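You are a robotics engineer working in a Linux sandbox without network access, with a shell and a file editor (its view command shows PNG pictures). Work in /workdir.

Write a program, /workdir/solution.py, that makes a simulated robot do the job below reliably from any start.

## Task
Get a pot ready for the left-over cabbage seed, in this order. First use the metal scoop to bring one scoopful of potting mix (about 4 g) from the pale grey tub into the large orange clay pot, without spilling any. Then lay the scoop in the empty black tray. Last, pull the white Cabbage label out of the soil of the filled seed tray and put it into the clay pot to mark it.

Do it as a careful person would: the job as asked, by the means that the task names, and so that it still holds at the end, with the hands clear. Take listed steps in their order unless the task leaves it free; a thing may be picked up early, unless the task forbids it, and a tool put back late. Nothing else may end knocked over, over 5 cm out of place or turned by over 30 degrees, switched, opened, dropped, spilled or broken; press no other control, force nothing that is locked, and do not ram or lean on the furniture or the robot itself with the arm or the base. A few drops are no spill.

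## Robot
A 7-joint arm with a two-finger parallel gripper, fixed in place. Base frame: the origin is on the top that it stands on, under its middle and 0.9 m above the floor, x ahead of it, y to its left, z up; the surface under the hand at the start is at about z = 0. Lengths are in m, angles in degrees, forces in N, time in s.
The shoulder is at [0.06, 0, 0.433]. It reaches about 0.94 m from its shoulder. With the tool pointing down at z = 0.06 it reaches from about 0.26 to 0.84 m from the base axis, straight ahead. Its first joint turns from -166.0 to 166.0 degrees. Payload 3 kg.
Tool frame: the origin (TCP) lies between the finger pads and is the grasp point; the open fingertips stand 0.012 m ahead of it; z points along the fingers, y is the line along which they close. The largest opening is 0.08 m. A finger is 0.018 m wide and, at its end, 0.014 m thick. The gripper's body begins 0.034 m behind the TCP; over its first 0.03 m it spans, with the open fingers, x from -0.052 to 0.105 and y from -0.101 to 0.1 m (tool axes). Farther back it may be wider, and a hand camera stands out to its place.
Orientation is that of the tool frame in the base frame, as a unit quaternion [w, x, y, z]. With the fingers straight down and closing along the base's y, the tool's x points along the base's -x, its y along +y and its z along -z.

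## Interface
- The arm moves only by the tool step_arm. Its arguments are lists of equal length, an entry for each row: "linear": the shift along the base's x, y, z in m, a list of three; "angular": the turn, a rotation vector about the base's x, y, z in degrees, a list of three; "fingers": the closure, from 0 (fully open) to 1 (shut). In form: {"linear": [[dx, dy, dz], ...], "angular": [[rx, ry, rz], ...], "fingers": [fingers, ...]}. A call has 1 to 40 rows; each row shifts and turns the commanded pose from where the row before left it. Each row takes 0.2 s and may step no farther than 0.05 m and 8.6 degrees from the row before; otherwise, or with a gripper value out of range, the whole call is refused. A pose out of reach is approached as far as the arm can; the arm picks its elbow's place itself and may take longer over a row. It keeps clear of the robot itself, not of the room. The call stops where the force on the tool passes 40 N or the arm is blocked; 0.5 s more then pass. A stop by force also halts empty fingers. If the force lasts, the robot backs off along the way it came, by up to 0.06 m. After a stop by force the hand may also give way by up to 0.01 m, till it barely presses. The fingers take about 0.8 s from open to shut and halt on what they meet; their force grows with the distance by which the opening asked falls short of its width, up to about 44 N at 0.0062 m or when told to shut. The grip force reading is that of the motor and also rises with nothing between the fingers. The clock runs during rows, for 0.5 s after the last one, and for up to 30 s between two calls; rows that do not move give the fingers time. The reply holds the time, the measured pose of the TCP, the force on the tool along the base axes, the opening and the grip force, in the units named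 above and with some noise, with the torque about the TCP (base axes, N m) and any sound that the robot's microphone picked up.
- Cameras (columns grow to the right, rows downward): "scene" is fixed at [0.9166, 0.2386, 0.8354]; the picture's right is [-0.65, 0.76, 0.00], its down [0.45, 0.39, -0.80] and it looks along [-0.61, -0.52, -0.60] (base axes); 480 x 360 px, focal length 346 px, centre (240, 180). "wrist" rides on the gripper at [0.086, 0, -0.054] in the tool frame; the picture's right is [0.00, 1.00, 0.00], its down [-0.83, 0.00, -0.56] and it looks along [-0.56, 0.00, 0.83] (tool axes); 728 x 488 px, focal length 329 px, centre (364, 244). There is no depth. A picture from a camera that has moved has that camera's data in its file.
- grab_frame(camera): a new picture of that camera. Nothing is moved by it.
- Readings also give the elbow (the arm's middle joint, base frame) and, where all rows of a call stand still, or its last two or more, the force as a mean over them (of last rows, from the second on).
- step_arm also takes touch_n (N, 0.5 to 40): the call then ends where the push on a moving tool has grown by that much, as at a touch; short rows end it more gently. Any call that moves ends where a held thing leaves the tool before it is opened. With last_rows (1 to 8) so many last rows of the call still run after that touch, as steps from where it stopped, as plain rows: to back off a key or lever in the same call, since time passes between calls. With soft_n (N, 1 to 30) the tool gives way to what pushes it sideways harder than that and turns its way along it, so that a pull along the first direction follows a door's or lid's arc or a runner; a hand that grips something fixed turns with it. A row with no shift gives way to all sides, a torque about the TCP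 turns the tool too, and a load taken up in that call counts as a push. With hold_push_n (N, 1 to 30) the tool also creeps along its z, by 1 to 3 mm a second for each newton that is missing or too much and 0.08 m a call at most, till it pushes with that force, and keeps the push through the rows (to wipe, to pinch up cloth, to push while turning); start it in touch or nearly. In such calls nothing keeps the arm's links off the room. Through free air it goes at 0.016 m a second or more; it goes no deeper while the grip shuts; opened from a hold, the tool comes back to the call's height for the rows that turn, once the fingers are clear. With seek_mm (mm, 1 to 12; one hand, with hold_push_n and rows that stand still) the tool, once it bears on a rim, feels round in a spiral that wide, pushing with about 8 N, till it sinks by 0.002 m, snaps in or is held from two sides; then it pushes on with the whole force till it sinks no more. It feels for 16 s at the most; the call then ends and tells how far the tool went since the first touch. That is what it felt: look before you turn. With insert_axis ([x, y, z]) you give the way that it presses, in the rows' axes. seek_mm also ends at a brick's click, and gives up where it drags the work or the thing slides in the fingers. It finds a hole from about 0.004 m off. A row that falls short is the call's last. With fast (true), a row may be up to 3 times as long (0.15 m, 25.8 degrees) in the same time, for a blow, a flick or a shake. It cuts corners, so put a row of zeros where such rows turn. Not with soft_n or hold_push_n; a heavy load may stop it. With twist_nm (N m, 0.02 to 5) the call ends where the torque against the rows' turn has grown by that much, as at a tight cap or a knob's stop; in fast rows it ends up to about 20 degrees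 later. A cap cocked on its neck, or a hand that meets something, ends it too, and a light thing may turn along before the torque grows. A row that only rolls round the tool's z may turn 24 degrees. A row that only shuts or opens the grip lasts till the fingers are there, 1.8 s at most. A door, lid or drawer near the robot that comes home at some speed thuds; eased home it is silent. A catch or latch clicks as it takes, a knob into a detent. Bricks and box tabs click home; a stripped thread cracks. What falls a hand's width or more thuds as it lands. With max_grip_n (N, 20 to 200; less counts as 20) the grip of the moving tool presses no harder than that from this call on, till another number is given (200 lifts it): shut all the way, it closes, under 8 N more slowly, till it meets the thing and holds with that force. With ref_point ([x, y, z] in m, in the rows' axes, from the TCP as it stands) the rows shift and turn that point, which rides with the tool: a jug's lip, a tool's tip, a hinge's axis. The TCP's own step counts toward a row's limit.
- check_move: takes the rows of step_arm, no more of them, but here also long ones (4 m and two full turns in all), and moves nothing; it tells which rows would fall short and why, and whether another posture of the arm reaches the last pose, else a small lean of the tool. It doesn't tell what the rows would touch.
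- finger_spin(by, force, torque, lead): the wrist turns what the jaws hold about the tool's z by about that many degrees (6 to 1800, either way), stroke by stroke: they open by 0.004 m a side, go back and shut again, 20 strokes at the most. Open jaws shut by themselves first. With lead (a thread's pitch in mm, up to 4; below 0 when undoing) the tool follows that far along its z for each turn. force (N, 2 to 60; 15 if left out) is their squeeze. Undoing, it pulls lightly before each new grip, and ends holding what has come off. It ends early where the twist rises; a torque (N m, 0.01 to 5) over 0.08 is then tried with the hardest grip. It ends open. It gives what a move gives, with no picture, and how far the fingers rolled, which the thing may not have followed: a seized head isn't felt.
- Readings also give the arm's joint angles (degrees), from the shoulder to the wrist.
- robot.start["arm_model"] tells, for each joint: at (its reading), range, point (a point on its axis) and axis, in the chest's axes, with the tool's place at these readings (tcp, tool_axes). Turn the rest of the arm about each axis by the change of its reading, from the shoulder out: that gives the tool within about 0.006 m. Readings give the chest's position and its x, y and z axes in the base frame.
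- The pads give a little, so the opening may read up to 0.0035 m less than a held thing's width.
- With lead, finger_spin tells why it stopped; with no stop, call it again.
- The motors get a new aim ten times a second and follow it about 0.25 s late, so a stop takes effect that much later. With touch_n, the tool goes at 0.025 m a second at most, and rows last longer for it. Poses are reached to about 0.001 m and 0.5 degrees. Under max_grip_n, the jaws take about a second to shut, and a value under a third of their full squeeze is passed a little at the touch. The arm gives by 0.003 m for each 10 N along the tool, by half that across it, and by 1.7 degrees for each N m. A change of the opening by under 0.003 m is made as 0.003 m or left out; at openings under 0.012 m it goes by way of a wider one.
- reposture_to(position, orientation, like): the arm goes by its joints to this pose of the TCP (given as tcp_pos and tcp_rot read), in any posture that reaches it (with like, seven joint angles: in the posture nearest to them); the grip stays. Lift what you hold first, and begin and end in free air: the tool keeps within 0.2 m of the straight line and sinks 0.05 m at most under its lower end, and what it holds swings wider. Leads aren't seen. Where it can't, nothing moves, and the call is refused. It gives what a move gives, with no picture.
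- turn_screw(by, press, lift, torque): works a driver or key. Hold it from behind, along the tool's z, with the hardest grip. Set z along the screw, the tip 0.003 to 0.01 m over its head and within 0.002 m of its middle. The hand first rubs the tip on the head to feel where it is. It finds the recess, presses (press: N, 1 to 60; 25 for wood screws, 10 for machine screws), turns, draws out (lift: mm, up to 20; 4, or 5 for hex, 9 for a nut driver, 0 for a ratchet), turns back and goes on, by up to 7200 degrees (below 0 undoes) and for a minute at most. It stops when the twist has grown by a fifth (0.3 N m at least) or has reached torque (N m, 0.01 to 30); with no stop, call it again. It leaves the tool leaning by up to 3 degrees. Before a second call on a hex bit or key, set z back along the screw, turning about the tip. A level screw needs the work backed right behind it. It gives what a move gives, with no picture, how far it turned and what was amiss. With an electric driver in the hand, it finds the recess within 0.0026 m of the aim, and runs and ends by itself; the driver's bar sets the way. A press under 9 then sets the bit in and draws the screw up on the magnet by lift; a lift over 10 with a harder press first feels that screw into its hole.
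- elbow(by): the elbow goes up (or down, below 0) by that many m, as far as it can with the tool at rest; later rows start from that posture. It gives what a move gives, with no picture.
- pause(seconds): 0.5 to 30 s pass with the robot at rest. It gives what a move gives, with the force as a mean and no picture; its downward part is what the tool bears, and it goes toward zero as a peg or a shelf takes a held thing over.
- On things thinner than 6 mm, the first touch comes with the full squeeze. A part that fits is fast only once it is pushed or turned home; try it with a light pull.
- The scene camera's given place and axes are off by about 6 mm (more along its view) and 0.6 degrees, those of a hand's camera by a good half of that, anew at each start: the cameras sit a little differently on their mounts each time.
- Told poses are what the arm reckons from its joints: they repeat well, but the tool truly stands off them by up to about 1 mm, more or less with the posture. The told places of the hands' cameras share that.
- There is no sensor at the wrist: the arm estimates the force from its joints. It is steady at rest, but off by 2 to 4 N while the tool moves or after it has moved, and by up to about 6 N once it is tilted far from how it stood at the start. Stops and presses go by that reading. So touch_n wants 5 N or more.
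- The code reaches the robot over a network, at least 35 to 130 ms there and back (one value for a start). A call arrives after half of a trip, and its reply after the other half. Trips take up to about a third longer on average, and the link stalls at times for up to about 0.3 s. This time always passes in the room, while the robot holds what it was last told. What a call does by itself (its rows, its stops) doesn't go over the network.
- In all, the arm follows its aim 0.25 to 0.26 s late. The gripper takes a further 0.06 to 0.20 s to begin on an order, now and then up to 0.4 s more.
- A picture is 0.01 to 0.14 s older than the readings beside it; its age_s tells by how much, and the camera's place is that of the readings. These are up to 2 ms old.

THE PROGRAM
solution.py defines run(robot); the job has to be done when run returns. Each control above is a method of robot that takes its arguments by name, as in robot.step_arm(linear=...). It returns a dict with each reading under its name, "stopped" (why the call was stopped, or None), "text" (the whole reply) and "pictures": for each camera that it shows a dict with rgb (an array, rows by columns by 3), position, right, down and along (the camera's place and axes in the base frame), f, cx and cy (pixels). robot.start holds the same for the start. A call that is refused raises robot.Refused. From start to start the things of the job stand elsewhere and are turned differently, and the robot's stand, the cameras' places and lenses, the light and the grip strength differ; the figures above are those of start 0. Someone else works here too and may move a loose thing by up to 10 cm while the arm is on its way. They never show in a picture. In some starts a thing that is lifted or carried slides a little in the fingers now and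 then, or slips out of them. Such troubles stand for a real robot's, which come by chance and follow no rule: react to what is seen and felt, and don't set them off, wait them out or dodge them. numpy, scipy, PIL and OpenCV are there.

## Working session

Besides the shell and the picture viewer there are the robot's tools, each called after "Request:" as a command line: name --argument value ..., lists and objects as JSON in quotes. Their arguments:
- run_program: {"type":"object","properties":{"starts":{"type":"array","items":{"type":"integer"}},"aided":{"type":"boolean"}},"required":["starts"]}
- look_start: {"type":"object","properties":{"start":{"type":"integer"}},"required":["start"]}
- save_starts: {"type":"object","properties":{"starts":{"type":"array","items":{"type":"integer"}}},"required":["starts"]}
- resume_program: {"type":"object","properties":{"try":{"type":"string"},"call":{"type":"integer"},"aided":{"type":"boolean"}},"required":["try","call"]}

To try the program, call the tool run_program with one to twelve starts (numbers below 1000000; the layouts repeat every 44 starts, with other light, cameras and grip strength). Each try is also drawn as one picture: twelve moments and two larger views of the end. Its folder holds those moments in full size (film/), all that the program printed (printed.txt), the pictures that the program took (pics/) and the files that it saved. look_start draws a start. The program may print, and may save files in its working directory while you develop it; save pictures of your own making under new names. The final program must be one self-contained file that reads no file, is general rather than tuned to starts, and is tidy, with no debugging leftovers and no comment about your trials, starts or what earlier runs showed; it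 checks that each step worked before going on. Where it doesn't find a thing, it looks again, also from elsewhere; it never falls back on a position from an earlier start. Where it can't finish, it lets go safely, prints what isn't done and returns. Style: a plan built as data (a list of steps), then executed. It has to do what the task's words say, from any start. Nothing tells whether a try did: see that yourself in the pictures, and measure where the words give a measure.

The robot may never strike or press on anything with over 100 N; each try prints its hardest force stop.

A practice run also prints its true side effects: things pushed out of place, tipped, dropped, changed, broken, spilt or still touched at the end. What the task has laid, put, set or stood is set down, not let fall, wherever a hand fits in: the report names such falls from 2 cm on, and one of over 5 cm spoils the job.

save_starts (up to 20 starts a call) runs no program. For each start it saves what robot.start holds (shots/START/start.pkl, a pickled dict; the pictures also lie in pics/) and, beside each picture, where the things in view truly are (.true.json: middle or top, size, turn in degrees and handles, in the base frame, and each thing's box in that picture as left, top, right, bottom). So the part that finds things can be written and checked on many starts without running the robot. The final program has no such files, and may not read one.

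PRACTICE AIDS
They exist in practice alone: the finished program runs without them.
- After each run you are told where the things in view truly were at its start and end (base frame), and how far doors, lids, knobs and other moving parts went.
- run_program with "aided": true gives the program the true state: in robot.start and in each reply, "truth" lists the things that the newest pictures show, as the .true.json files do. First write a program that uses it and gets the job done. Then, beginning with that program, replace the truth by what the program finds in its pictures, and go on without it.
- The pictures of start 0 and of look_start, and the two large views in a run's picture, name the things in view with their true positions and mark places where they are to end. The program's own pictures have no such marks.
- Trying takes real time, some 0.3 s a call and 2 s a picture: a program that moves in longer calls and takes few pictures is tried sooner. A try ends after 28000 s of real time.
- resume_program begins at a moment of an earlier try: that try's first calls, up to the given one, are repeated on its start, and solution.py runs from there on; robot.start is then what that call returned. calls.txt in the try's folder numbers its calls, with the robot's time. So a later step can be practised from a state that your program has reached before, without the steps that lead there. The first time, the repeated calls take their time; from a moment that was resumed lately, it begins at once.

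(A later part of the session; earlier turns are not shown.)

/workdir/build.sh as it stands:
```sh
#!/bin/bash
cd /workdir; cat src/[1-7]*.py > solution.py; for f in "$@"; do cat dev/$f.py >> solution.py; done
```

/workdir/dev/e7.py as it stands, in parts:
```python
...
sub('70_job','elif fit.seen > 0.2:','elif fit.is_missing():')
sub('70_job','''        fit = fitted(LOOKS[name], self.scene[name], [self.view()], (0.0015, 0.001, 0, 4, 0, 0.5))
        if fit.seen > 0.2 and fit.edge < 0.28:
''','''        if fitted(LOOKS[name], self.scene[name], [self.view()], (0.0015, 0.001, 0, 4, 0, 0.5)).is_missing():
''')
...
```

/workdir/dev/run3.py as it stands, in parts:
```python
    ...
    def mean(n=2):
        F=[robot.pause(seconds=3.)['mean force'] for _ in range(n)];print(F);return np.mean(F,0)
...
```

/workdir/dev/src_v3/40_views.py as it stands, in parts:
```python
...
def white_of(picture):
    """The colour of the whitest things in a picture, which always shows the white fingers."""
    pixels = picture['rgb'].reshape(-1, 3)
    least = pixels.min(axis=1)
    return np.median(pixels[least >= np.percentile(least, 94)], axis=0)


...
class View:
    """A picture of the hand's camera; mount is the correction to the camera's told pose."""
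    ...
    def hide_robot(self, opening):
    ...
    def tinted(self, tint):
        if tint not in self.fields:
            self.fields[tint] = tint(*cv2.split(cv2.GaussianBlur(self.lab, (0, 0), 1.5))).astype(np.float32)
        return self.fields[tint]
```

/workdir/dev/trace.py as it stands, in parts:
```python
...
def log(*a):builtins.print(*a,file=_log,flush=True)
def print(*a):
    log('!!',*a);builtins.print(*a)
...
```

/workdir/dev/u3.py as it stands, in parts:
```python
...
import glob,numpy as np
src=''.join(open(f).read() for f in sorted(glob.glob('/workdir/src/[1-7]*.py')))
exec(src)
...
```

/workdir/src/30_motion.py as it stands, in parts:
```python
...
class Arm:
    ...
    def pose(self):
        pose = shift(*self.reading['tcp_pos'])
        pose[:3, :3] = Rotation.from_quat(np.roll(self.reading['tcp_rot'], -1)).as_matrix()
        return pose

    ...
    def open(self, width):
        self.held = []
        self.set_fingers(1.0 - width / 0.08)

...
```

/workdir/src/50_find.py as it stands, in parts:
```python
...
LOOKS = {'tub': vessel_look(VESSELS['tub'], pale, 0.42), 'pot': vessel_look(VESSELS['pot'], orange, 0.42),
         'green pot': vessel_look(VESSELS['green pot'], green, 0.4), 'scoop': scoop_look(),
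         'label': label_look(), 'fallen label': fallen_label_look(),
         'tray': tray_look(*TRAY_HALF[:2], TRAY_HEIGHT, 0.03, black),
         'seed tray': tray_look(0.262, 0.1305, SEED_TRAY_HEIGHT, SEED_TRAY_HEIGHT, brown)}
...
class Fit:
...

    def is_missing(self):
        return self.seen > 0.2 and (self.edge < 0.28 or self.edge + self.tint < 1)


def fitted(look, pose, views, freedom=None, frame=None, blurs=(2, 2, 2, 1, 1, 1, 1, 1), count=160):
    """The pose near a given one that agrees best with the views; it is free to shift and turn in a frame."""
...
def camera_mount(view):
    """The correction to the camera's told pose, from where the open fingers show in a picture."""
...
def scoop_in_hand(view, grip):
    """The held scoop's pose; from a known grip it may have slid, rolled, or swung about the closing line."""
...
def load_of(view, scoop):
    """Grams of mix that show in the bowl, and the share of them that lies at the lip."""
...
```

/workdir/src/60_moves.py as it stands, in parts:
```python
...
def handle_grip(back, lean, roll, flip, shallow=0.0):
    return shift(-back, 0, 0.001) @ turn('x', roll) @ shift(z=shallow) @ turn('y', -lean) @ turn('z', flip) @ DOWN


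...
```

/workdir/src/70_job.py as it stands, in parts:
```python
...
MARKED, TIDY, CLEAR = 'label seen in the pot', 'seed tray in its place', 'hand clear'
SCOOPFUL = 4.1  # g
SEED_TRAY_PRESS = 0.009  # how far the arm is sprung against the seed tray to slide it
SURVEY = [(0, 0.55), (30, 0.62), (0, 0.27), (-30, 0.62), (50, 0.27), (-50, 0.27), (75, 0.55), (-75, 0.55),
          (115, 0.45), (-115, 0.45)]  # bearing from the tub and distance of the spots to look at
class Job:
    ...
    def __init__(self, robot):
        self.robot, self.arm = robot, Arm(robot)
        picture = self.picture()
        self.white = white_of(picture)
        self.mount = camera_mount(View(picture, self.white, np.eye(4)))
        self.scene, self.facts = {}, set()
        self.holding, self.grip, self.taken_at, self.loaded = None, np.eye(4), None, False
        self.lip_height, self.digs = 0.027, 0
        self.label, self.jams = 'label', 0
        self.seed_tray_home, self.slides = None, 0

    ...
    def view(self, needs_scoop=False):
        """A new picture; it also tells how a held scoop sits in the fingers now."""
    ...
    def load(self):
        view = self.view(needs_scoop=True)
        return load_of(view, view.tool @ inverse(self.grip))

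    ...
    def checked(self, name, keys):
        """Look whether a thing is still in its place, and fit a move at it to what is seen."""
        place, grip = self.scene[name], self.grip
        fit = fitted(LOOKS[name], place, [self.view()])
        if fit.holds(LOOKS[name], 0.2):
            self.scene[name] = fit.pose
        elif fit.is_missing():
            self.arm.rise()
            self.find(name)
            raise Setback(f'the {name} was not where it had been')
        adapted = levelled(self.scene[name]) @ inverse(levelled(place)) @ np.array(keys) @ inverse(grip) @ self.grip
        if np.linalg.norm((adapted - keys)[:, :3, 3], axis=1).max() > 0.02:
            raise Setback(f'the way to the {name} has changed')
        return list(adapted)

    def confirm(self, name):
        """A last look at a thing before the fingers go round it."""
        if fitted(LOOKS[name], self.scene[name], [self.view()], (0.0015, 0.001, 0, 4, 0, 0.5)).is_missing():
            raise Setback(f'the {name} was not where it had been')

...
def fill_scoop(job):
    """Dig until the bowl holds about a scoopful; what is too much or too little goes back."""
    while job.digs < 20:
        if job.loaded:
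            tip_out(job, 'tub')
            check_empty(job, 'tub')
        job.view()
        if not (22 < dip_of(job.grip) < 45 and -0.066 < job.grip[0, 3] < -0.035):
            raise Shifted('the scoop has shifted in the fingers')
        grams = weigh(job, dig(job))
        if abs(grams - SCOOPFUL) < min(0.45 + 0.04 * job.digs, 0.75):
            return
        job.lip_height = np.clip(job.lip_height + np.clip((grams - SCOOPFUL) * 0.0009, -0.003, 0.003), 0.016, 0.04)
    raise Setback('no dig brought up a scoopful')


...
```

View /tmp/m.png

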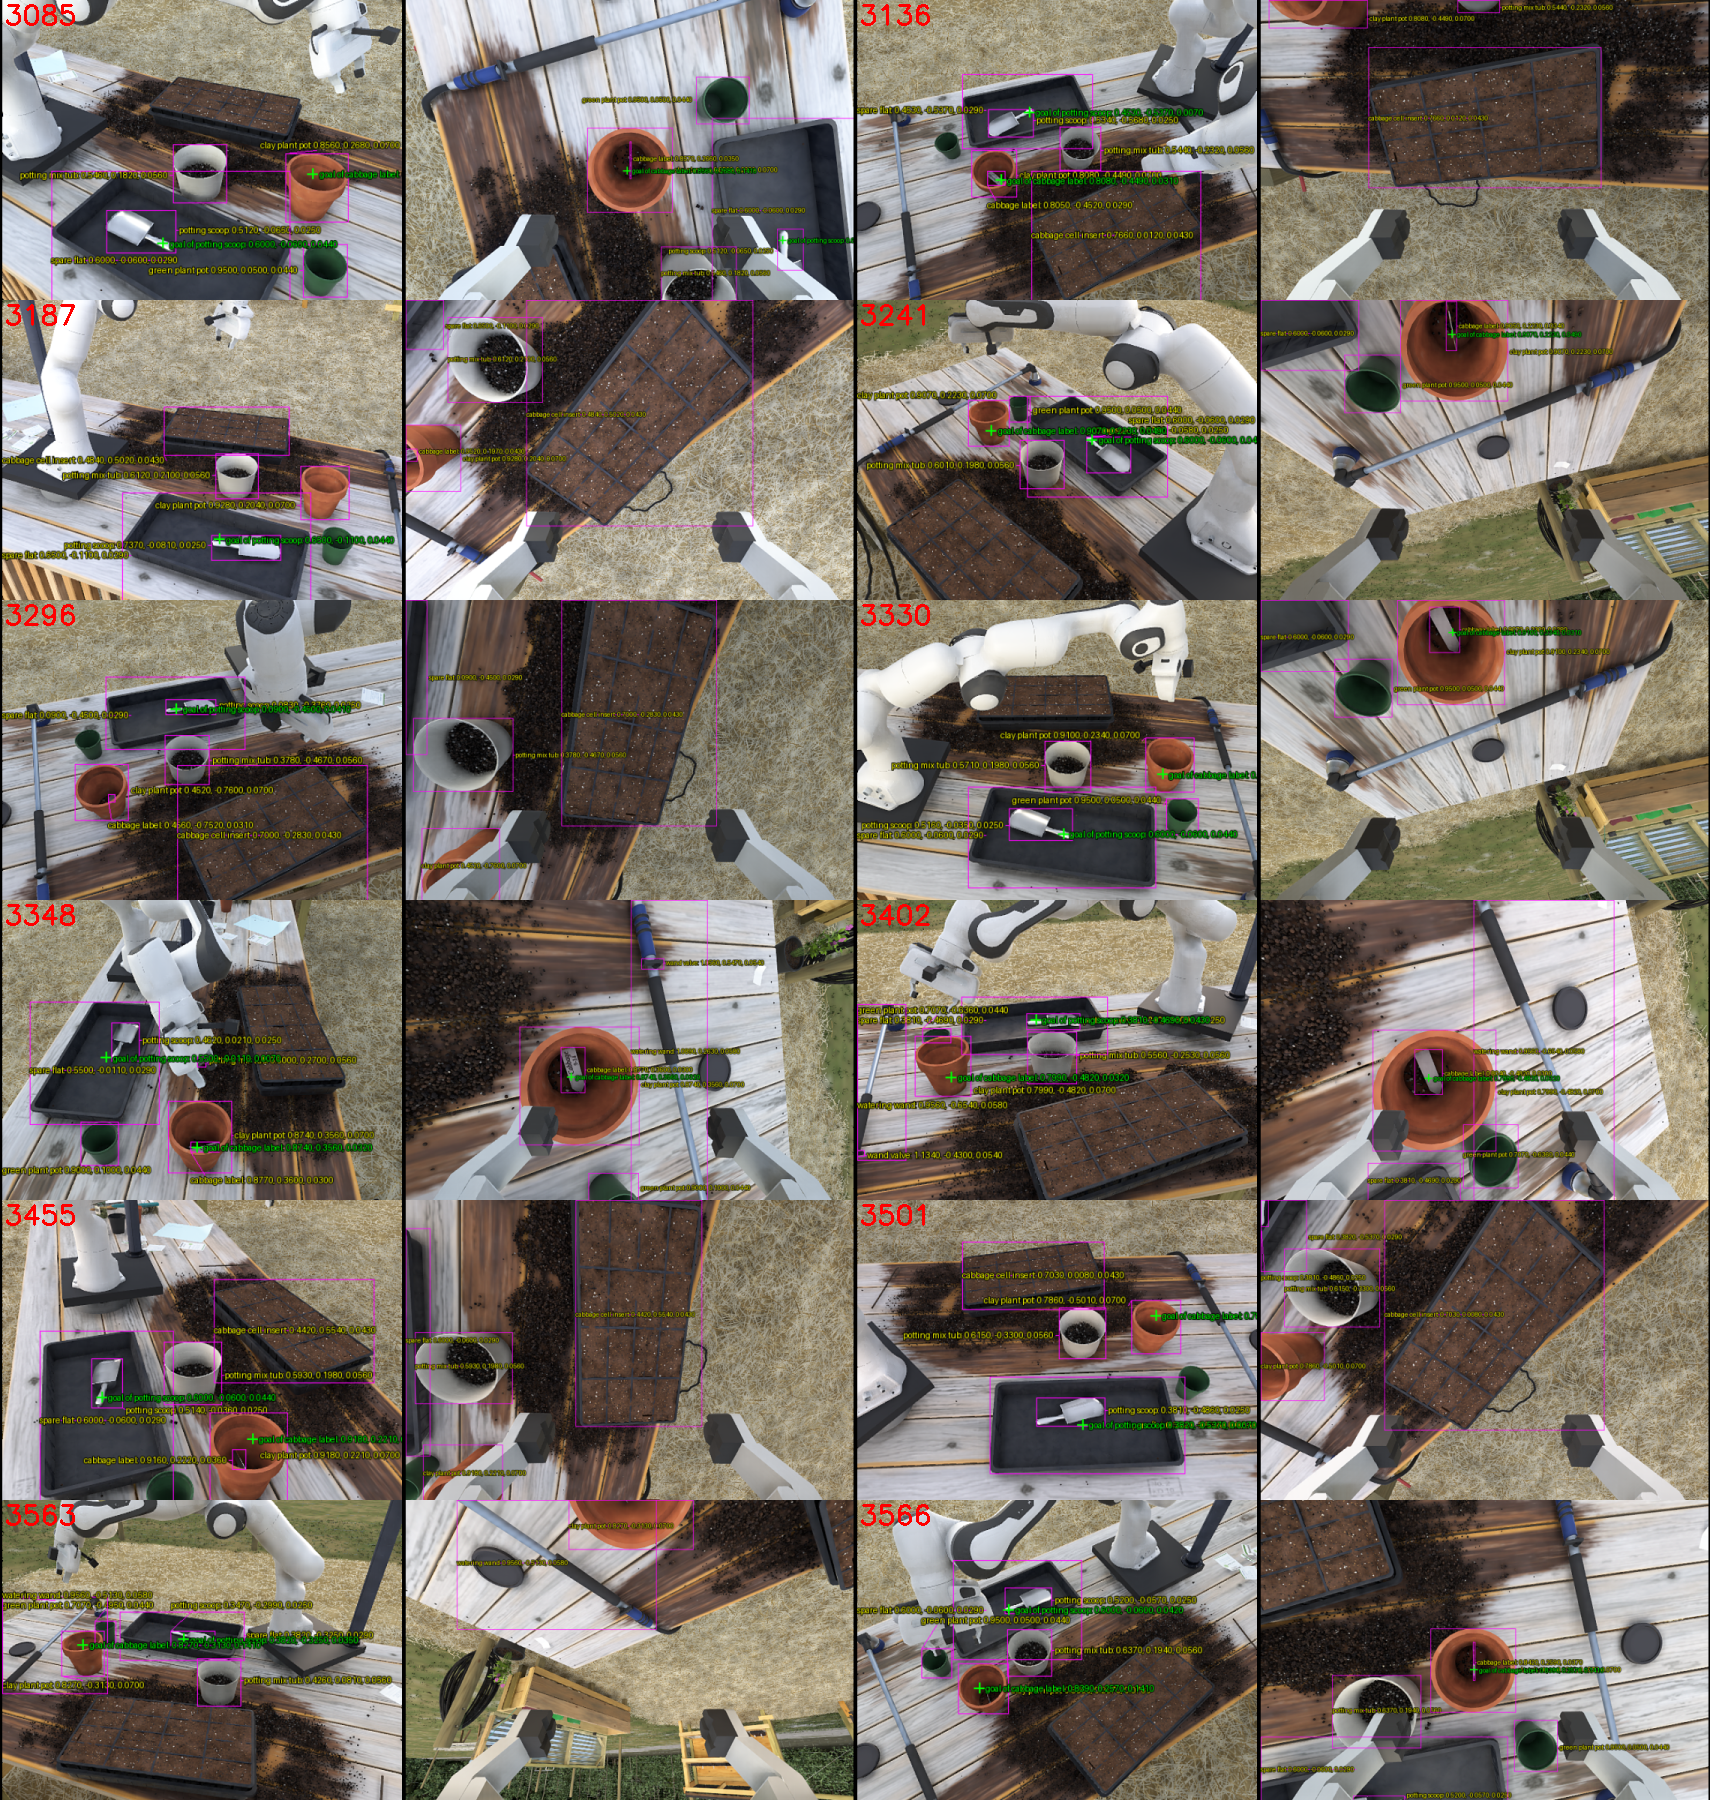

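```bash
cd /workdir && cat dev/pic.py; for r in 3501 3563; do grep -B1 "label shows" runs/043_start$r/log.txt; done; grep -B6 "!! bring" runs/043_start3241/log.txt | grep PIC; grep -B8 "!! bring" runs/043_start3085/log.txt | grep PIC; ls runs/043_start3241/pics | head -5; grep -A12 "!! bring" runs/043_start3241/log.txt | grep -v "^   t" | cut -c1-120;  grep -A12 "!! bring" runs/043_start3085/log.txt | grep -v "^   t" | cut -c1-120; grep -B22 "!! bring" runs/043_start3241/log.txt | grep -v "^   t" | cut -c1-120
```

```text
"""pic.py run cols scale crop(x0,y0,x1,y1 or -) n... : montage of a run's wrist pictures by PIC number"""
import sys,glob,cv2,numpy as np
run,cols,sc,cr=sys.argv[1],int(sys.argv[2]),float(sys.argv[3]),sys.argv[4]
ims=[]
for a in sys.argv[5:]:
    if '_' in a: run=a;continue
    F=sorted(glob.glob('/workdir/runs/%s/pics/*_wrist.png'%run));im=cv2.imread(F[int(a)])
    if cr!='-':x0,y0,x1,y1=map(int,cr.split(','));im=im[y0:y1,x0:x1]
    im=cv2.resize(im,None,fx=sc,fy=sc,interpolation=cv2.INTER_AREA if sc<1 else cv2.INTER_CUBIC)
    cv2.putText(im,run.replace('start','')+' '+a,(4,14),0,.45,(0,255,255),1);ims.append(im)
while len(ims)%cols: ims.append(ims[0]*0)
cv2.imwrite('/tmp/m.png',np.vstack([np.hstack(ims[i:i+cols]) for i in range(0,len(ims),cols)]))
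PIC 56
 label shows False
--
PIC 57
 label shows True
PIC 41
 label shows True
PIC 9
PIC 9
000_scene.json
000_scene.png
000_wrist.json
000_wrist.png
001_wrist.json
!! bring_scoop_into_reach: something was in the way of the hand
## bring_scoop_into_reach  t 54.7 lip 0.0270
PIC 10
 found scoop [0.1493 0.2883 0.0246 y-27.8 p-0.0 r0.9] e0.81 t0.76 s1.00
## take_scoop  t 59.0 lip 0.0270
PIC 11
 fitted scoop [0.1489 0.2880 0.0246 y-27.6 p0.0 r0.1] e0.92 t0.93 s1.00 moved 0.5
!! bring_scoop_into_reach: the fingers missed the scoop
## bring_scoop_into_reach  t 52.4 lip 0.0270
PIC 10
 found scoop [0.2168 0.3210 0.0246 y-9.5 p0.1 r11.3] e0.75 t0.92 s1.00
## take_scoop  t 55.5 lip 0.0270
PIC 11
 fitted scoop [0.2191 0.3204 0.0246 y-9.0 p0.2 r7.2] e0.73 t0.98 s0.90 moved 2.4
PIC 6
 found green pot [0.9538 0.0481 0.0000 y0.0 p-0.0 r0.0] e0.64 t0.97 s2.00
 found pot [0.9100 0.2242 0.0000 y0.0 p-0.0 r0.0] e0.81 t0.99 s3.35
 found scoop [0.2449 0.2816 0.0246 y-18.4 p0.1 r-7.7] e0.92 t0.87 s4.19
 found seed tray [0.4368 0.5515 0.0000 y9.1 p-0.0 r0.0] e0.92 t0.99 s2.29
 found tray [0.6021 -0.0591 0.0000 y0.1 p-0.0 r0.0] e1.03 t0.96 s3.94
## bring_scoop_into_reach  t 21.7 lip 0.0270
PIC 7
 found scoop [0.2441 0.2825 0.0246 y-18.3 p-0.3 r-13.1] e0.89 t0.90 s1.00
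## fetch_scoop  t 37.2 lip 0.0270
PIC 8
 fitted scoop [0.2448 0.2818 0.0246 y-17.8 p-0.3 r-9.0] e0.82 t0.97 s0.65 moved 0.9
PIC 9
 fitted scoop [0.2431 0.2822 0.0246 y-19.8 p-0.3 r-8.3] e0.46 t0.82 s0.43 moved 1.7
!! bring_scoop_into_reach: something was in the way of the hand
```

```bash
cd /workdir && python3 dev/pic.py 043_start3501 4 0.6 - 57 043_start3563 41 043_start3241 8 9 10 043_start3085 8 9 10
```

```text
(no output)
```

View /tmp/m.png

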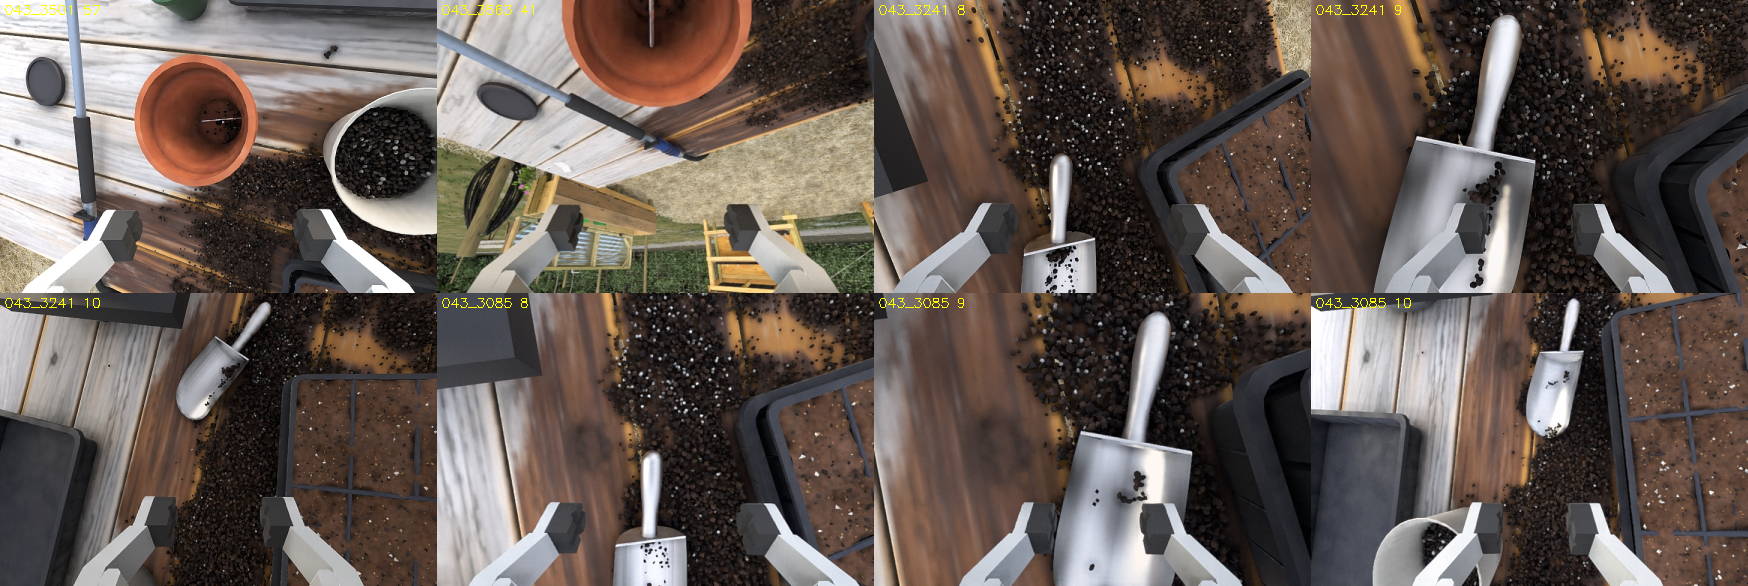

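```bash
cd /workdir && python3 - <<'E'
import glob,re,numpy as np
A=[];B=[];Lb=[]
for f in sorted(glob.glob('runs/03[2-9]*/log.txt')+glob.glob('runs/04[03]*/log.txt')):
    L=open(f).read().split('\n## ')
    for blk in L:
        name=blk.split()[0] if blk.split() else ''
        err=re.search(r'!! (.*)',blk);err=err[1][-34:] if err else ''
        if name in('fetch_scoop','take_scoop'):
            m=re.findall(r'PIC (\d+)\n(?: hand.*\n)? fitted scoop .* e(\S+) t(\S+) s(\S+) moved (\S+)',blk)
            if len(m)>0:A.append((float(m[0][1]),float(m[0][2]),float(m[0][3]),float(m[0][4]),f[5:-8],m[0][0],err))
            if len(m)>1:B.append((float(m[1][1]),float(m[1][2]),float(m[1][3]),float(m[1][4]),f[5:-8],m[1][0],err))
        if name=='pull_label':
            m=re.findall(r'PIC (\d+)\n fitted (?:fallen )?label .* e(\S+) t(\S+) s(\S+) moved (\S+)',blk)
            if m:Lb.append((float(m[0][1]),float(m[0][2]),float(m[0][3]),float(m[0][4]),f[5:-8],m[0][0],err))
for n,X,k in(('first',A,14),('confirm',B,26),('label',Lb,8)):
    print(n,len(X),np.percentile([x[0] for x in X],[10,50,90]))
    for x in sorted(X)[:k]:print('  ',*x)
E
```

```text
first 144 [0.71 0.84 0.92]
   0.6 0.96 1.0 1.0 043_start3455 11 
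   0.63 0.98 1.0 1.8 035_start34 13 
   0.64 0.89 1.0 1.3 032_start12 8 
   0.64 0.97 1.0 2.9 037_start1060 11 
   0.64 0.98 1.0 1.7 036_start551 17 
   0.64 0.98 1.0 2.8 036_start551 14 oop: it slipped out of the fingers
   0.65 0.95 0.82 1.9 035_start35 11 
   0.67 0.93 0.36 4.1 036_start596 10 
   0.67 0.94 1.0 1.2 043_start3501 11 
   0.69 0.96 0.81 0.3 040_start2235 11 
   0.69 0.98 1.0 1.1 037_start970 79 
   0.69 0.98 1.0 3.8 040_start2190 13 
   0.7 0.98 1.0 1.2 040_start2415 11 
   0.71 0.85 1.0 1.6 043_start3136 8 
confirm 143 [0.65  0.8   0.908]
   0.04 0.07 0.55 3.8 036_start551 9 he scoop was not where it had been
   0.08 0.07 0.62 2.9 036_start416 9 he scoop was not where it had been
   0.1 0.25 0.56 2.9 040_start2325 9 he scoop was not where it had been
   0.12 0.61 0.71 1.6 043_start3563 9 he scoop was not where it had been
   0.17 0.03 0.46 0.6 040_start2145 9 he scoop was not where it had been
   0.33 0.94 0.38 2.4 043_start3085 9 each: the fingers missed the scoop
   0.46 0.82 0.43 1.7 043_start3241 9 mething was in the way of the hand
   0.6 0.97 1.0 0.6 032_start27 9 
   0.6 0.98 0.96 1.0 040_start2415 12 
   0.62 0.93 0.96 0.4 043_start3455 12 
   0.62 0.97 0.99 0.7 035_start34 14 
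   0.63 0.94 1.0 0.8 040_start2280 9 
   0.64 0.65 0.77 0.5 043_start3455 9 
   0.64 0.98 0.96 0.7 039_start1611 9 
   0.65 0.94 0.61 0.4 040_start2325 14 
   0.65 0.96 0.96 0.2 037_start1060 12 
   0.65 0.97 0.96 0.3 043_start3085 12 
   0.65 0.97 0.96 0.7 036_start551 15 oop: it slipped out of the fingers
   0.66 0.83 0.69 0.4 040_start2055 15 
   0.66 0.96 0.99 0.4 043_start3402 11 
   0.67 0.91 1.0 0.7 036_start551 12 oop: it slipped out of the fingers
   0.67 0.94 0.99 0.4 037_start970 80 
   0.67 0.97 0.96 0.3 036_start551 18 
   0.67 0.98 1.0 0.3 040_start2055 79 
   0.68 0.93 0.26 0.9 036_start596 11 
   0.68 0.93 0.35 0.5 039_start925 12 
label 82 [0.751 0.86  0.96 ]
   0.67 0.97 1.0 3.5 043_start3085 105 
   0.7 0.95 1.0 2.2 036_start416 49 
   0.71 0.94 1.0 0.3 039_start1611 37 
   0.71 0.96 1.0 0.4 032_start12 66 
   0.72 0.98 1.0 1.7 036_start416 36 l: the label is wedged in the soil
   0.74 0.96 1.0 1.0 036_start461 61 
   0.74 0.98 1.0 0.7 033_start19 21 
   0.75 0.96 1.0 0.4 039_start925 60 l: the label is wedged in the soil
```

```bash
cd /workdir && python3 - <<'E'
def sub(f,a,b):
    s=open(f).read();assert s.count(a)==1,(f,a,s.count(a));open(f,'w').write(s.replace(a,b))
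sub('src/70_job.py','''        if fitted(LOOKS[name], self.scene[name], [self.view()], (0.0015, 0.001, 0, 4, 0, 0.5)).is_missing():
''','''        fit = fitted(LOOKS[name], self.scene[name], [self.view()], (0.0015, 0.001, 0, 4, 0, 0.5))
        if fit.is_missing(least_edge=0.53):
''')
sub('src/50_find.py','''    def is_missing(self):
        return self.seen > 0.2 and (self.edge < 0.28 or''','''    def is_missing(self, least_edge):
        return self.seen > 0.2 and (self.edge < least_edge or''')
sub('src/70_job.py',"elif fit.is_missing():","elif fit.is_missing(least_edge=0.28):")
import glob,re,numpy as np
from collections import defaultdict
D=defaultdict(list);S=defaultdict(list)
for f in sorted(glob.glob('runs/0[234]*/log.txt')):
    w=re.findall(r'WEIGHT (\S+) lip (\S+)',open(f).read())
    if not w:continue
    w=[(float(a),float(b)*1e3) for a,b in w]
    D[f[5:8],round(w[0][1])].append(w[0][0])
    if int(f[5:8])>=36:
        for i,(g,h) in enumerate(w[1:]):S[min(i,2),round(h)].append(g)
for k in sorted(D):
    if len(D[k])>2:print(k,len(D[k]),np.round(np.sort(D[k]),1).tolist())
for k in sorted(S):print(k,len(S[k]),'%.1f +- %.1f'%(np.mean(S[k]),np.std(S[k])))
E
```

```text
('021', 24) 7 [0.3, 0.6, 1.2, 1.5, 2.0, 2.6, 4.4]
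('022', 26) 3 [4.0, 4.1, 6.3]
('023', 26) 10 [3.3, 3.8, 4.0, 4.1, 4.7, 5.1, 5.2, 5.6, 6.3, 8.9]
('024', 26) 11 [4.2, 5.2, 5.3, 5.5, 5.6, 6.3, 6.9, 7.0, 7.0, 8.8, 9.5]
('032', 26) 6 [2.8, 4.4, 5.3, 6.4, 8.2, 8.6]
('035', 26) 4 [2.1, 3.7, 5.7, 5.9]
('036', 26) 12 [3.8, 4.0, 4.0, 4.3, 4.8, 4.9, 5.0, 5.1, 7.0, 7.2, 7.2, 7.8]
('037', 27) 12 [2.1, 3.0, 3.0, 3.1, 3.3, 3.5, 4.2, 5.3, 6.2, 6.8, 7.6, 8.7]
('039', 27) 12 [2.2, 2.4, 3.2, 3.5, 4.1, 4.2, 4.6, 4.6, 5.4, 5.8, 5.9, 7.0]
('040', 27) 12 [3.3, 3.5, 3.7, 3.7, 3.8, 4.0, 4.2, 4.5, 5.1, 5.1, 6.0, 7.1]
('043', 27) 12 [2.4, 3.8, 3.9, 5.0, 5.5, 5.6, 5.8, 6.2, 6.5, 6.7, 6.7, 6.9]
(0, 25) 3 3.2 +- 0.7
(0, 26) 10 4.1 +- 1.2
(0, 27) 4 3.4 +- 1.2
(0, 28) 9 3.4 +- 0.9
(0, 29) 14 3.8 +- 1.6
(0, 30) 5 2.7 +- 0.4
(1, 24) 2 5.0 +- 0.2
(1, 25) 3 2.9 +- 0.6
(1, 26) 7 3.0 +- 0.8
(1, 27) 4 3.0 +- 1.1
(1, 28) 8 2.9 +- 1.2
(1, 29) 4 2.7 +- 0.7
(1, 30) 4 3.0 +- 1.1
(1, 31) 1 6.4 +- 0.0
(2, 20) 1 1.5 +- 0.0
(2, 22) 4 3.6 +- 1.3
(2, 23) 9 3.9 +- 1.0
(2, 24) 11 3.7 +- 1.1
(2, 25) 13 3.7 +- 1.5
(2, 26) 9 3.3 +- 1.6
(2, 27) 9 3.5 +- 1.4
(2, 28) 7 4.0 +- 1.6
(2, 29) 3 4.2 +- 0.7
(2, 30) 3 4.0 +- 1.9
(2, 33) 1 3.5 +- 0.0
```

```bash
cd /workdir && python3 - <<'E'
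def sub(f,a,b):
    s=open(f).read();assert s.count(a)==1,(f,a,s.count(a));open(f,'w').write(s.replace(a,b))
sub('src/70_job.py','''        job.lip_height = np.clip(job.lip_height + np.clip((grams - SCOOPFUL) * 0.0009, -0.003, 0.003), 0.016, 0.04)
''','''        change = np.clip((grams - SCOOPFUL) * 0.0007, -0.003, 0.003) - DIG_HOLLOW
        job.lip_height = np.clip(job.lip_height + change, 0.016, 0.04)
''')
sub('src/70_job.py','''SCOOPFUL = 4.1  # g
''','''SCOOPFUL = 4.1  # g
DIG_HOLLOW = 0.0005  # how much lower the mix lies where the scoop has dug
''')
sub('src/70_job.py',"self.lip_height, self.digs = 0.027, 0","self.lip_height, self.digs = 0.0275, 0")
E
./build.sh && python3 -c "import solution;print(len(solution.PLAN))" && awk 'length>120' solution.py; python3 -m pyflakes solution.py 2>&1 | head; grep -n -i -E "open\(|trial|start[0-9 ]|debug|TODO|truth|print\(" solution.py | grep -v "arm.open\|def open" | cut -c1-140; wc -l solution.py; cp solution.py dev/final_v2.py
```

```text
13
python3.13: No module named pyflakes
218:    return np.linalg.norm(points - start - part[..., None] * along, axis=-1) - radius
384:    middles = np.clip((start + goals) / 2 + detours, JOINT_LOW + 10, JOINT_HIGH - 10)
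1204:        """Go to the start of the best of some moves; a loaded scoop stays level on the way."""
1246:        """Go to the start of the best of some moves at a thing, and fit that move to what is seen from there."""
1626:            print('Not done:', ', '.join(step.result for step in steps))
1633:            print(f'{step.action.__name__}: {trouble}')
1636:    print('Done.')
1636 solution.py
```

Request:
run_program --starts '[4403,4450,4497,4544,4591,4638,4685,4732,4779,4826,4873,4920]'

```text
start 4403: the program ran to its end; ended at 580 s after 419 calls; force stops 0; side effects: none; picture: runs/044_start4403/film.png
truly, at the start (base frame, m): potting scoop middle [0.289, 0.227, 0.021], turned 14.0 degrees; potting mix tub middle [0.593, 0.194, 0.056], turned 90.0 degrees; clay plant pot middle [0.813, 0.267, 0.07], turned 2.0 degrees; spare flat middle [0.6, -0.06, 0.029], turned 0.0 degrees; cabbage label middle [0.662, 0.635, 0.09], turned 9.0 degrees
truly, at the end (base frame, m): potting scoop middle [0.52, -0.058, 0.025], turned 0.0 degrees; potting mix tub middle [0.593, 0.194, 0.056], turned 90.0 degrees; clay plant pot middle [0.813, 0.267, 0.07], turned 2.0 degrees; spare flat middle [0.6, -0.06, 0.029], turned 0.0 degrees; cabbage cell insert middle [0.437, 0.55, 0.043], turned 9.0 degrees
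lay_scoop: it is out of reach
pull_label: the label is wedged in the soil
Done.

start 4450: the program ran to its end; ended at 387 s after 274 calls; force stops 0; side effects: none; picture: runs/044_start4450/film.png
truly, at the start (base frame, m): potting scoop middle [0.324, 0.263, 0.021], turned -40.0 degrees; potting mix tub middle [0.566, 0.229, 0.056], turned -16.0 degrees; clay plant pot middle [0.882, 0.301, 0.07], turned -6.0 degrees; spare flat middle [0.6, -0.06, 0.029], turned 0.0 degrees; cabbage label middle [0.662, 0.635, 0.09], turned 9.0 degrees; cabbage cell insert middle [0.435, 0.552, 0.043], turned 9.0 degrees
truly, at the end (base frame, m): potting scoop middle [0.513, -0.067, 0.025], turned -1.0 degrees; potting mix tub middle [0.566, 0.229, 0.056], turned -16.0 degrees; clay plant pot middle [0.882, 0.301, 0.07], turned -6.0 degrees; spare flat middle [0.6, -0.06, 0.029], turned 0.0 degrees; cabbage label middle [0.881, 0.306, 0.029], turned 54.0 degrees
truly, parts that move: wand valve turns from 0 (shut) to 90 (open) degrees: -0 at the start, -0 to -0 on the way, -0 at the end
Done.

start 4497: the program ran to its end; ended at 238 s after 170 calls; force stops 0; side effects: none; picture: runs/044_start4497/film.png
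truly, at the start (base frame, m): potting scoop middle [0.227, -0.066, 0.021], turned 68.0 degrees; potting mix tub middle [0.602, 0.123, 0.056], turned 93.0 degrees; clay plant pot middle [0.864, 0.256, 0.07], turned 40.0 degrees; spare flat middle [0.6, -0.11, 0.029], turned 0.0 degrees; cabbage label middle [0.662, 0.585, 0.09], turned 9.0 degrees
truly, at the end (base frame, m): potting scoop middle [0.52, -0.117, 0.025], turned 0.0 degrees; potting mix tub middle [0.602, 0.123, 0.056], turned 93.0 degrees; clay plant pot middle [0.864, 0.256, 0.07], turned 40.0 degrees; spare flat middle [0.6, -0.11, 0.029], turned 0.0 degrees; cabbage label middle [0.859, 0.28, 0.044], turned 103.0 degrees
truly, parts that move: wand valve turns from 0 (shut) to 90 (open) degrees: -0 at the start, -0 to -0 on the way, -0 at the end
Done.

start 4544: the program ran to its end; ended at 376 s after 277 calls; force stops 0; side effects: none; picture: runs/044_start4544/film.png
truly, at the start (base frame, m): potting scoop middle [0.227, -0.141, 0.021], turned -66.0 degrees; potting mix tub middle [0.544, -0.233, 0.056], turned 34.0 degrees; clay plant pot middle [0.808, -0.45, 0.07], turned 146.0 degrees; spare flat middle [0.453, -0.537, 0.029], turned -45.0 degrees; cabbage label middle [0.988, -0.089, 0.09], turned -36.0 degrees
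truly, at the end (base frame, m): potting scoop middle [0.478, -0.512, 0.025], turned 151.0 degrees; potting mix tub middle [0.544, -0.233, 0.056], turned 34.0 degrees; clay plant pot middle [0.808, -0.45, 0.07], turned 146.0 degrees; spare flat middle [0.453, -0.537, 0.029], turned -45.0 degrees; cabbage label middle [0.805, -0.474, 0.043], turned -96.0 degrees; cabbage cell insert middle [0.761, 0.015, 0.043], turned -36.0 degrees
truly, parts that move: wand valve turns from 0 (shut) to 90 (open) degrees: -0 at the start, -0 to -0 on the way, -0 at the end
Done.

start 4591: the program ran to its end; ended at 430 s after 272 calls; force stops 0; side effects: none; picture: runs/044_start4591/film.png
truly, at the start (base frame, m): potting scoop middle [0.315, 0.062, 0.021], turned 144.0 degrees; potting mix tub middle [0.394, -0.435, 0.056], turned 167.0 degrees; clay plant pot middle [0.396, -0.75, 0.07], turned -5.0 degrees; spare flat middle [0.09, -0.45, 0.029], turned -90.0 degrees; cabbage label middle [0.785, -0.512, 0.09], turned -81.0 degrees
truly, at the end (base frame, m): potting scoop middle [0.093, -0.45, 0.025], turned -90.0 degrees; potting mix tub middle [0.394, -0.435, 0.056], turned 167.0 degrees; clay plant pot middle [0.396, -0.75, 0.07], turned -5.0 degrees; spare flat middle [0.09, -0.45, 0.029], turned -90.0 degrees; cabbage label middle [0.396, -0.749, 0.037], turned 92.0 degrees; cabbage cell insert middle [0.703, -0.284, 0.043], turned -81.0 degrees
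truly, parts that move: wand valve turns from 0 (shut) to 90 (open) degrees: -0 at the start, -0 to -0 on the way, -0 at the end
survey: not found: pot
Done.

start 4638: the program ran to its end; ended at 219 s after 152 calls; force stops 0; side effects: none; picture: runs/044_start4638/film.png
truly, at the start (base frame, m): potting scoop middle [0.271, 0.044, 0.021], turned 93.0 degrees; potting mix tub middle [0.585, 0.183, 0.056], turned 73.0 degrees; clay plant pot middle [0.915, 0.204, 0.07], turned -56.0 degrees; spare flat middle [0.6, -0.11, 0.029], turned 0.0 degrees; cabbage label middle [0.662, 0.585, 0.09], turned 9.0 degrees; cabbage cell insert middle [0.435, 0.502, 0.043], turned 9.0 degrees; cabbage seed tray middle [0.435, 0.502, 0.029], turned 9.0 degrees
truly, at the end (base frame, m): potting scoop middle [0.514, -0.109, 0.025], turned 0.0 degrees; potting mix tub middle [0.585, 0.183, 0.056], turned 73.0 degrees; clay plant pot middle [0.915, 0.204, 0.07], turned -56.0 degrees; spare flat middle [0.6, -0.11, 0.029], turned 0.0 degrees; cabbage label middle [0.919, 0.201, 0.034], turned 25.0 degrees; green plant pot middle [0.95, 0.0, 0.044], turned 0.0 degrees
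truly, parts that move: wand valve turns from 0 (shut) to 90 (open) degrees: -0 at the start, -0 to -0 on the way, -0 at the end
Done.

start 4685: the program ran to its end; ended at 364 s after 242 calls; force stops 0; side effects: none; picture: runs/044_start4685/film.png
truly, at the start (base frame, m): potting scoop middle [0.21, -0.023, 0.021], turned 101.0 degrees; potting mix tub middle [0.345, -0.484, 0.056], turned -86.0 degrees; clay plant pot middle [0.304, -0.698, 0.07], turned 169.0 degrees; spare flat middle [0.04, -0.5, 0.029], turned -90.0 degrees; cabbage label middle [0.735, -0.562, 0.09], turned -81.0 degrees; cabbage cell insert middle [0.652, -0.335, 0.043], turned -81.0 degrees; cabbage seed tray middle [0.652, -0.335, 0.029], turned -81.0 degrees
truly, at the end (base frame, m): potting scoop middle [0.037, -0.456, 0.025], turned -90.0 degrees; potting mix tub middle [0.345, -0.484, 0.056], turned -86.0 degrees; clay plant pot middle [0.304, -0.698, 0.07], turned 169.0 degrees; spare flat middle [0.04, -0.5, 0.029], turned -90.0 degrees; cabbage label middle [0.303, -0.693, 0.029], turned 47.0 degrees; green plant pot middle [0.15, -0.85, 0.044], turned -90.0 degrees
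Done.

start 4732: the program ran to its end; ended at 348 s after 244 calls; force stops 0; side effects: none; picture: runs/044_start4732/film.png
truly, at the start (base frame, m): potting scoop middle [0.185, -0.078, 0.021], turned -129.0 degrees; potting mix tub middle [0.55, -0.365, 0.056], turned 122.0 degrees; clay plant pot middle [0.741, -0.462, 0.07], turned 129.0 degrees; spare flat middle [0.382, -0.537, 0.029], turned -45.0 degrees; cabbage label middle [0.917, -0.089, 0.09], turned -36.0 degrees
truly, at the end (base frame, m): potting scoop middle [0.47, -0.574, 0.025], turned 150.0 degrees; potting mix tub middle [0.55, -0.365, 0.056], turned 122.0 degrees; clay plant pot middle [0.741, -0.462, 0.07], turned 129.0 degrees; spare flat middle [0.382, -0.537, 0.029], turned -45.0 degrees; cabbage cell insert middle [0.706, 0.008, 0.043], turned -36.0 degrees
truly, parts that move: wand valve turns from 0 (shut) to 90 (open) degrees: -0 at the start, -0 to -0 on the way, -0 at the end
Done.

start 4779: the program ran to its end; ended at 335 s after 207 calls; force stops 0; side effects: none; picture: runs/044_start4779/film.png
truly, at the start (base frame, m): potting scoop middle [0.308, 0.034, 0.021], turned -103.0 degrees; potting mix tub middle [0.37, -0.4, 0.056], turned -90.0 degrees; clay plant pot middle [0.381, -0.599, 0.07], turned 25.0 degrees; spare flat middle [0.09, -0.45, 0.029], turned -90.0 degrees; cabbage label middle [0.785, -0.512, 0.09], turned -81.0 degrees
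truly, at the end (base frame, m): potting scoop middle [0.085, -0.366, 0.025], turned -89.0 degrees; potting mix tub middle [0.37, -0.4, 0.056], turned -90.0 degrees; clay plant pot middle [0.381, -0.599, 0.07], turned 25.0 degrees; spare flat middle [0.09, -0.45, 0.029], turned -90.0 degrees; cabbage label middle [0.378, -0.596, 0.029], turned 83.0 degrees
take_scoop: it slipped out of the fingers
Done.

start 4826: the program ran to its end; ended at 384 s after 271 calls; force stops 0; side effects: none; picture: runs/044_start4826/film.png
truly, at the start (base frame, m): potting scoop middle [0.341, 0.233, 0.021], turned -121.0 degrees; potting mix tub middle [0.573, 0.196, 0.056], turned -16.0 degrees; clay plant pot middle [0.91, 0.234, 0.07], turned -154.0 degrees; spare flat middle [0.6, -0.06, 0.029], turned 0.0 degrees; cabbage label middle [0.662, 0.635, 0.09], turned 9.0 degrees
truly, at the end (base frame, m): potting scoop middle [0.522, -0.064, 0.025], turned 0.0 degrees; potting mix tub middle [0.573, 0.196, 0.056], turned -16.0 degrees; clay plant pot middle [0.91, 0.234, 0.07], turned -154.0 degrees; spare flat middle [0.6, -0.06, 0.029], turned 0.0 degrees; cabbage label middle [0.907, 0.231, 0.029], turned -174.0 degrees; green plant pot middle [0.95, 0.05, 0.044], turned 0.0 degrees
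truly, parts that move: wand valve turns from 0 (shut) to 90 (open) degrees: -0 at the start, -0 to -0 on the way, -0 at the end
Done.

start 4873: the program ran to its end; ended at 432 s after 304 calls; force stops 0; side effects: none; picture: runs/044_start4873/film.png
truly, at the start (base frame, m): potting scoop middle [0.279, 0.222, 0.021], turned -149.0 degrees; potting mix tub middle [0.53, 0.219, 0.056], turned -6.0 degrees; clay plant pot middle [0.827, 0.173, 0.07], turned -122.0 degrees; spare flat middle [0.55, -0.11, 0.029], turned 0.0 degrees; cabbage label middle [0.612, 0.585, 0.09], turned 9.0 degrees
truly, at the end (base frame, m): potting scoop middle [0.504, -0.111, 0.025], turned 0.0 degrees; potting mix tub middle [0.53, 0.219, 0.056], turned -6.0 degrees; clay plant pot middle [0.827, 0.173, 0.07], turned -122.0 degrees; spare flat middle [0.55, -0.11, 0.029], turned 0.0 degrees; cabbage label middle [0.833, 0.176, 0.037], turned 63.0 degrees; green plant pot middle [0.9, 0.0, 0.044], turned 0.0 degrees; watering wand middle [1.089, 0.163, 0.058], turned 0.0 degrees
truly, parts that move: wand valve turns from 0 (shut) to 90 (open) degrees: -0 at the start, -0 to -0 on the way, -0 at the end
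Done.

start 4920: the program ran to its end; ended at 415 s after 274 calls; force stops 0; side effects: none; picture: runs/044_start4920/film.png
truly, at the start (base frame, m): potting scoop middle [0.239, 0.071, 0.021], turned -74.0 degrees; potting mix tub middle [0.587, -0.168, 0.056], turned -43.0 degrees; clay plant pot middle [0.749, -0.375, 0.07], turned -124.0 degrees; spare flat middle [0.382, -0.396, 0.029], turned -45.0 degrees; cabbage label middle [0.917, 0.052, 0.09], turned -36.0 degrees
truly, at the end (base frame, m): potting scoop middle [0.322, -0.336, 0.025], turned -60.0 degrees; potting mix tub middle [0.587, -0.168, 0.056], turned -43.0 degrees; clay plant pot middle [0.749, -0.375, 0.07], turned -124.0 degrees; spare flat middle [0.382, -0.396, 0.029], turned -45.0 degrees; cabbage label middle [0.749, -0.374, 0.037], turned 56.0 degrees; green plant pot middle [0.707, -0.566, 0.044], turned -45.0 degrees
Done.
```

```bash
cd /workdir && cat > dev/proof.py <<'E'
"""proof.py RUN: for each try, the last weighing picture and the last picture into the pot"""
import sys,glob,json,re,cv2,numpy as np
exec(''.join(open(f).read() for f in sorted(glob.glob('/workdir/src/[1-7]*.py'))))
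def pic(f):
    j=json.load(open(f[:-4]+'.json'));j=j.get('camera',j) if isinstance(j.get('camera'),dict) else j
    j['rgb']=cv2.imread(f)[...,::-1];return j
tiles=[]
for d in sorted(glob.glob('/workdir/runs/%s_start*'%sys.argv[1]),key=lambda d:int(d.split('start')[1])):
    F=sorted(glob.glob(d+'/pics/*_wrist.png'));P=[pic(f) for f in F]
    white=white_of(P[1]);mount=camera_mount(View(P[1],white,np.eye(4)))
    V=[View(p,white,mount) for p in P]
    # weighing pictures: fingers near level, high
    W=[i for i,v in enumerate(V) if abs(v.tool[2,2])<.35 and v.tool[2,3]>.15 and i>4]
    grip=handle_grip(.05,57,0,180);loads=[]
    for i in W[::-1]:
        fit=scoop_in_hand(V[i].hide_robot(.021),grip)
        if fit.edge>.55 and -35<np.degrees(np.arcsin(-fit.pose[2,0]))<-22:
            if loads and i!=loads[-1][0]-1:break
            loads.append((i,load_of(V[i],fit.pose)[0]))
    g=np.mean(sorted(l for _,l in loads)[-3:]) if loads else 0
    a=P[loads[0][0] if loads else 0]['rgb'][0:330,199:529]
    best=None
    for i in range(len(V)-1,len(V)-6,-1):
        m=(V[i].tinted(orange)>.8).astype(np.uint8);n,_,st,c=cv2.connectedComponentsWithStats(m)
        if n<2:continue
        k=1+st[1:,4].argmax();x,y,w,h,ar=st[k]
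        if x>3 and x+w<725 and ar>9000 and abs(w/h-1)<.9:best=(i,x,y,w,h);break
    i,x,y,w,h=best or (len(V)-1,0,0,728,488);s=max(w,h)
    b=np.zeros((s,s,3),np.uint8);b[:h,:w]=P[i]['rgb'][y:y+h,x:x+w]
    b=(255*(b/255.)**.6).astype(np.uint8)
    t=np.hstack([cv2.resize(np.ascontiguousarray(q),(270,270),interpolation=cv2.INTER_AREA) for q in(a,b)])[...,::-1].copy()
    cv2.putText(t,'%s %.1f g'%(d.split('start')[1],g),(4,18),0,.6,(0,255,255),2);tiles.append(t);print(d.split('start')[1],'%.2f'%g,end='; ')
while len(tiles)%3:tiles.append(tiles[0]*0)
cv2.imwrite('/tmp/m.png',np.vstack([np.hstack(tiles[i:i+3]) for i in range(0,len(tiles),3)]))
E
python3 dev/proof.py 044
```

```text
4403 2.74; 4450 4.34; 4497 3.88; 4544 3.67; 4591 4.14; 4638 3.84; 4685 4.59; 4732 4.47; 4779 4.68; 4826 3.88; 4873 3.94; 4920 0.00; 
```

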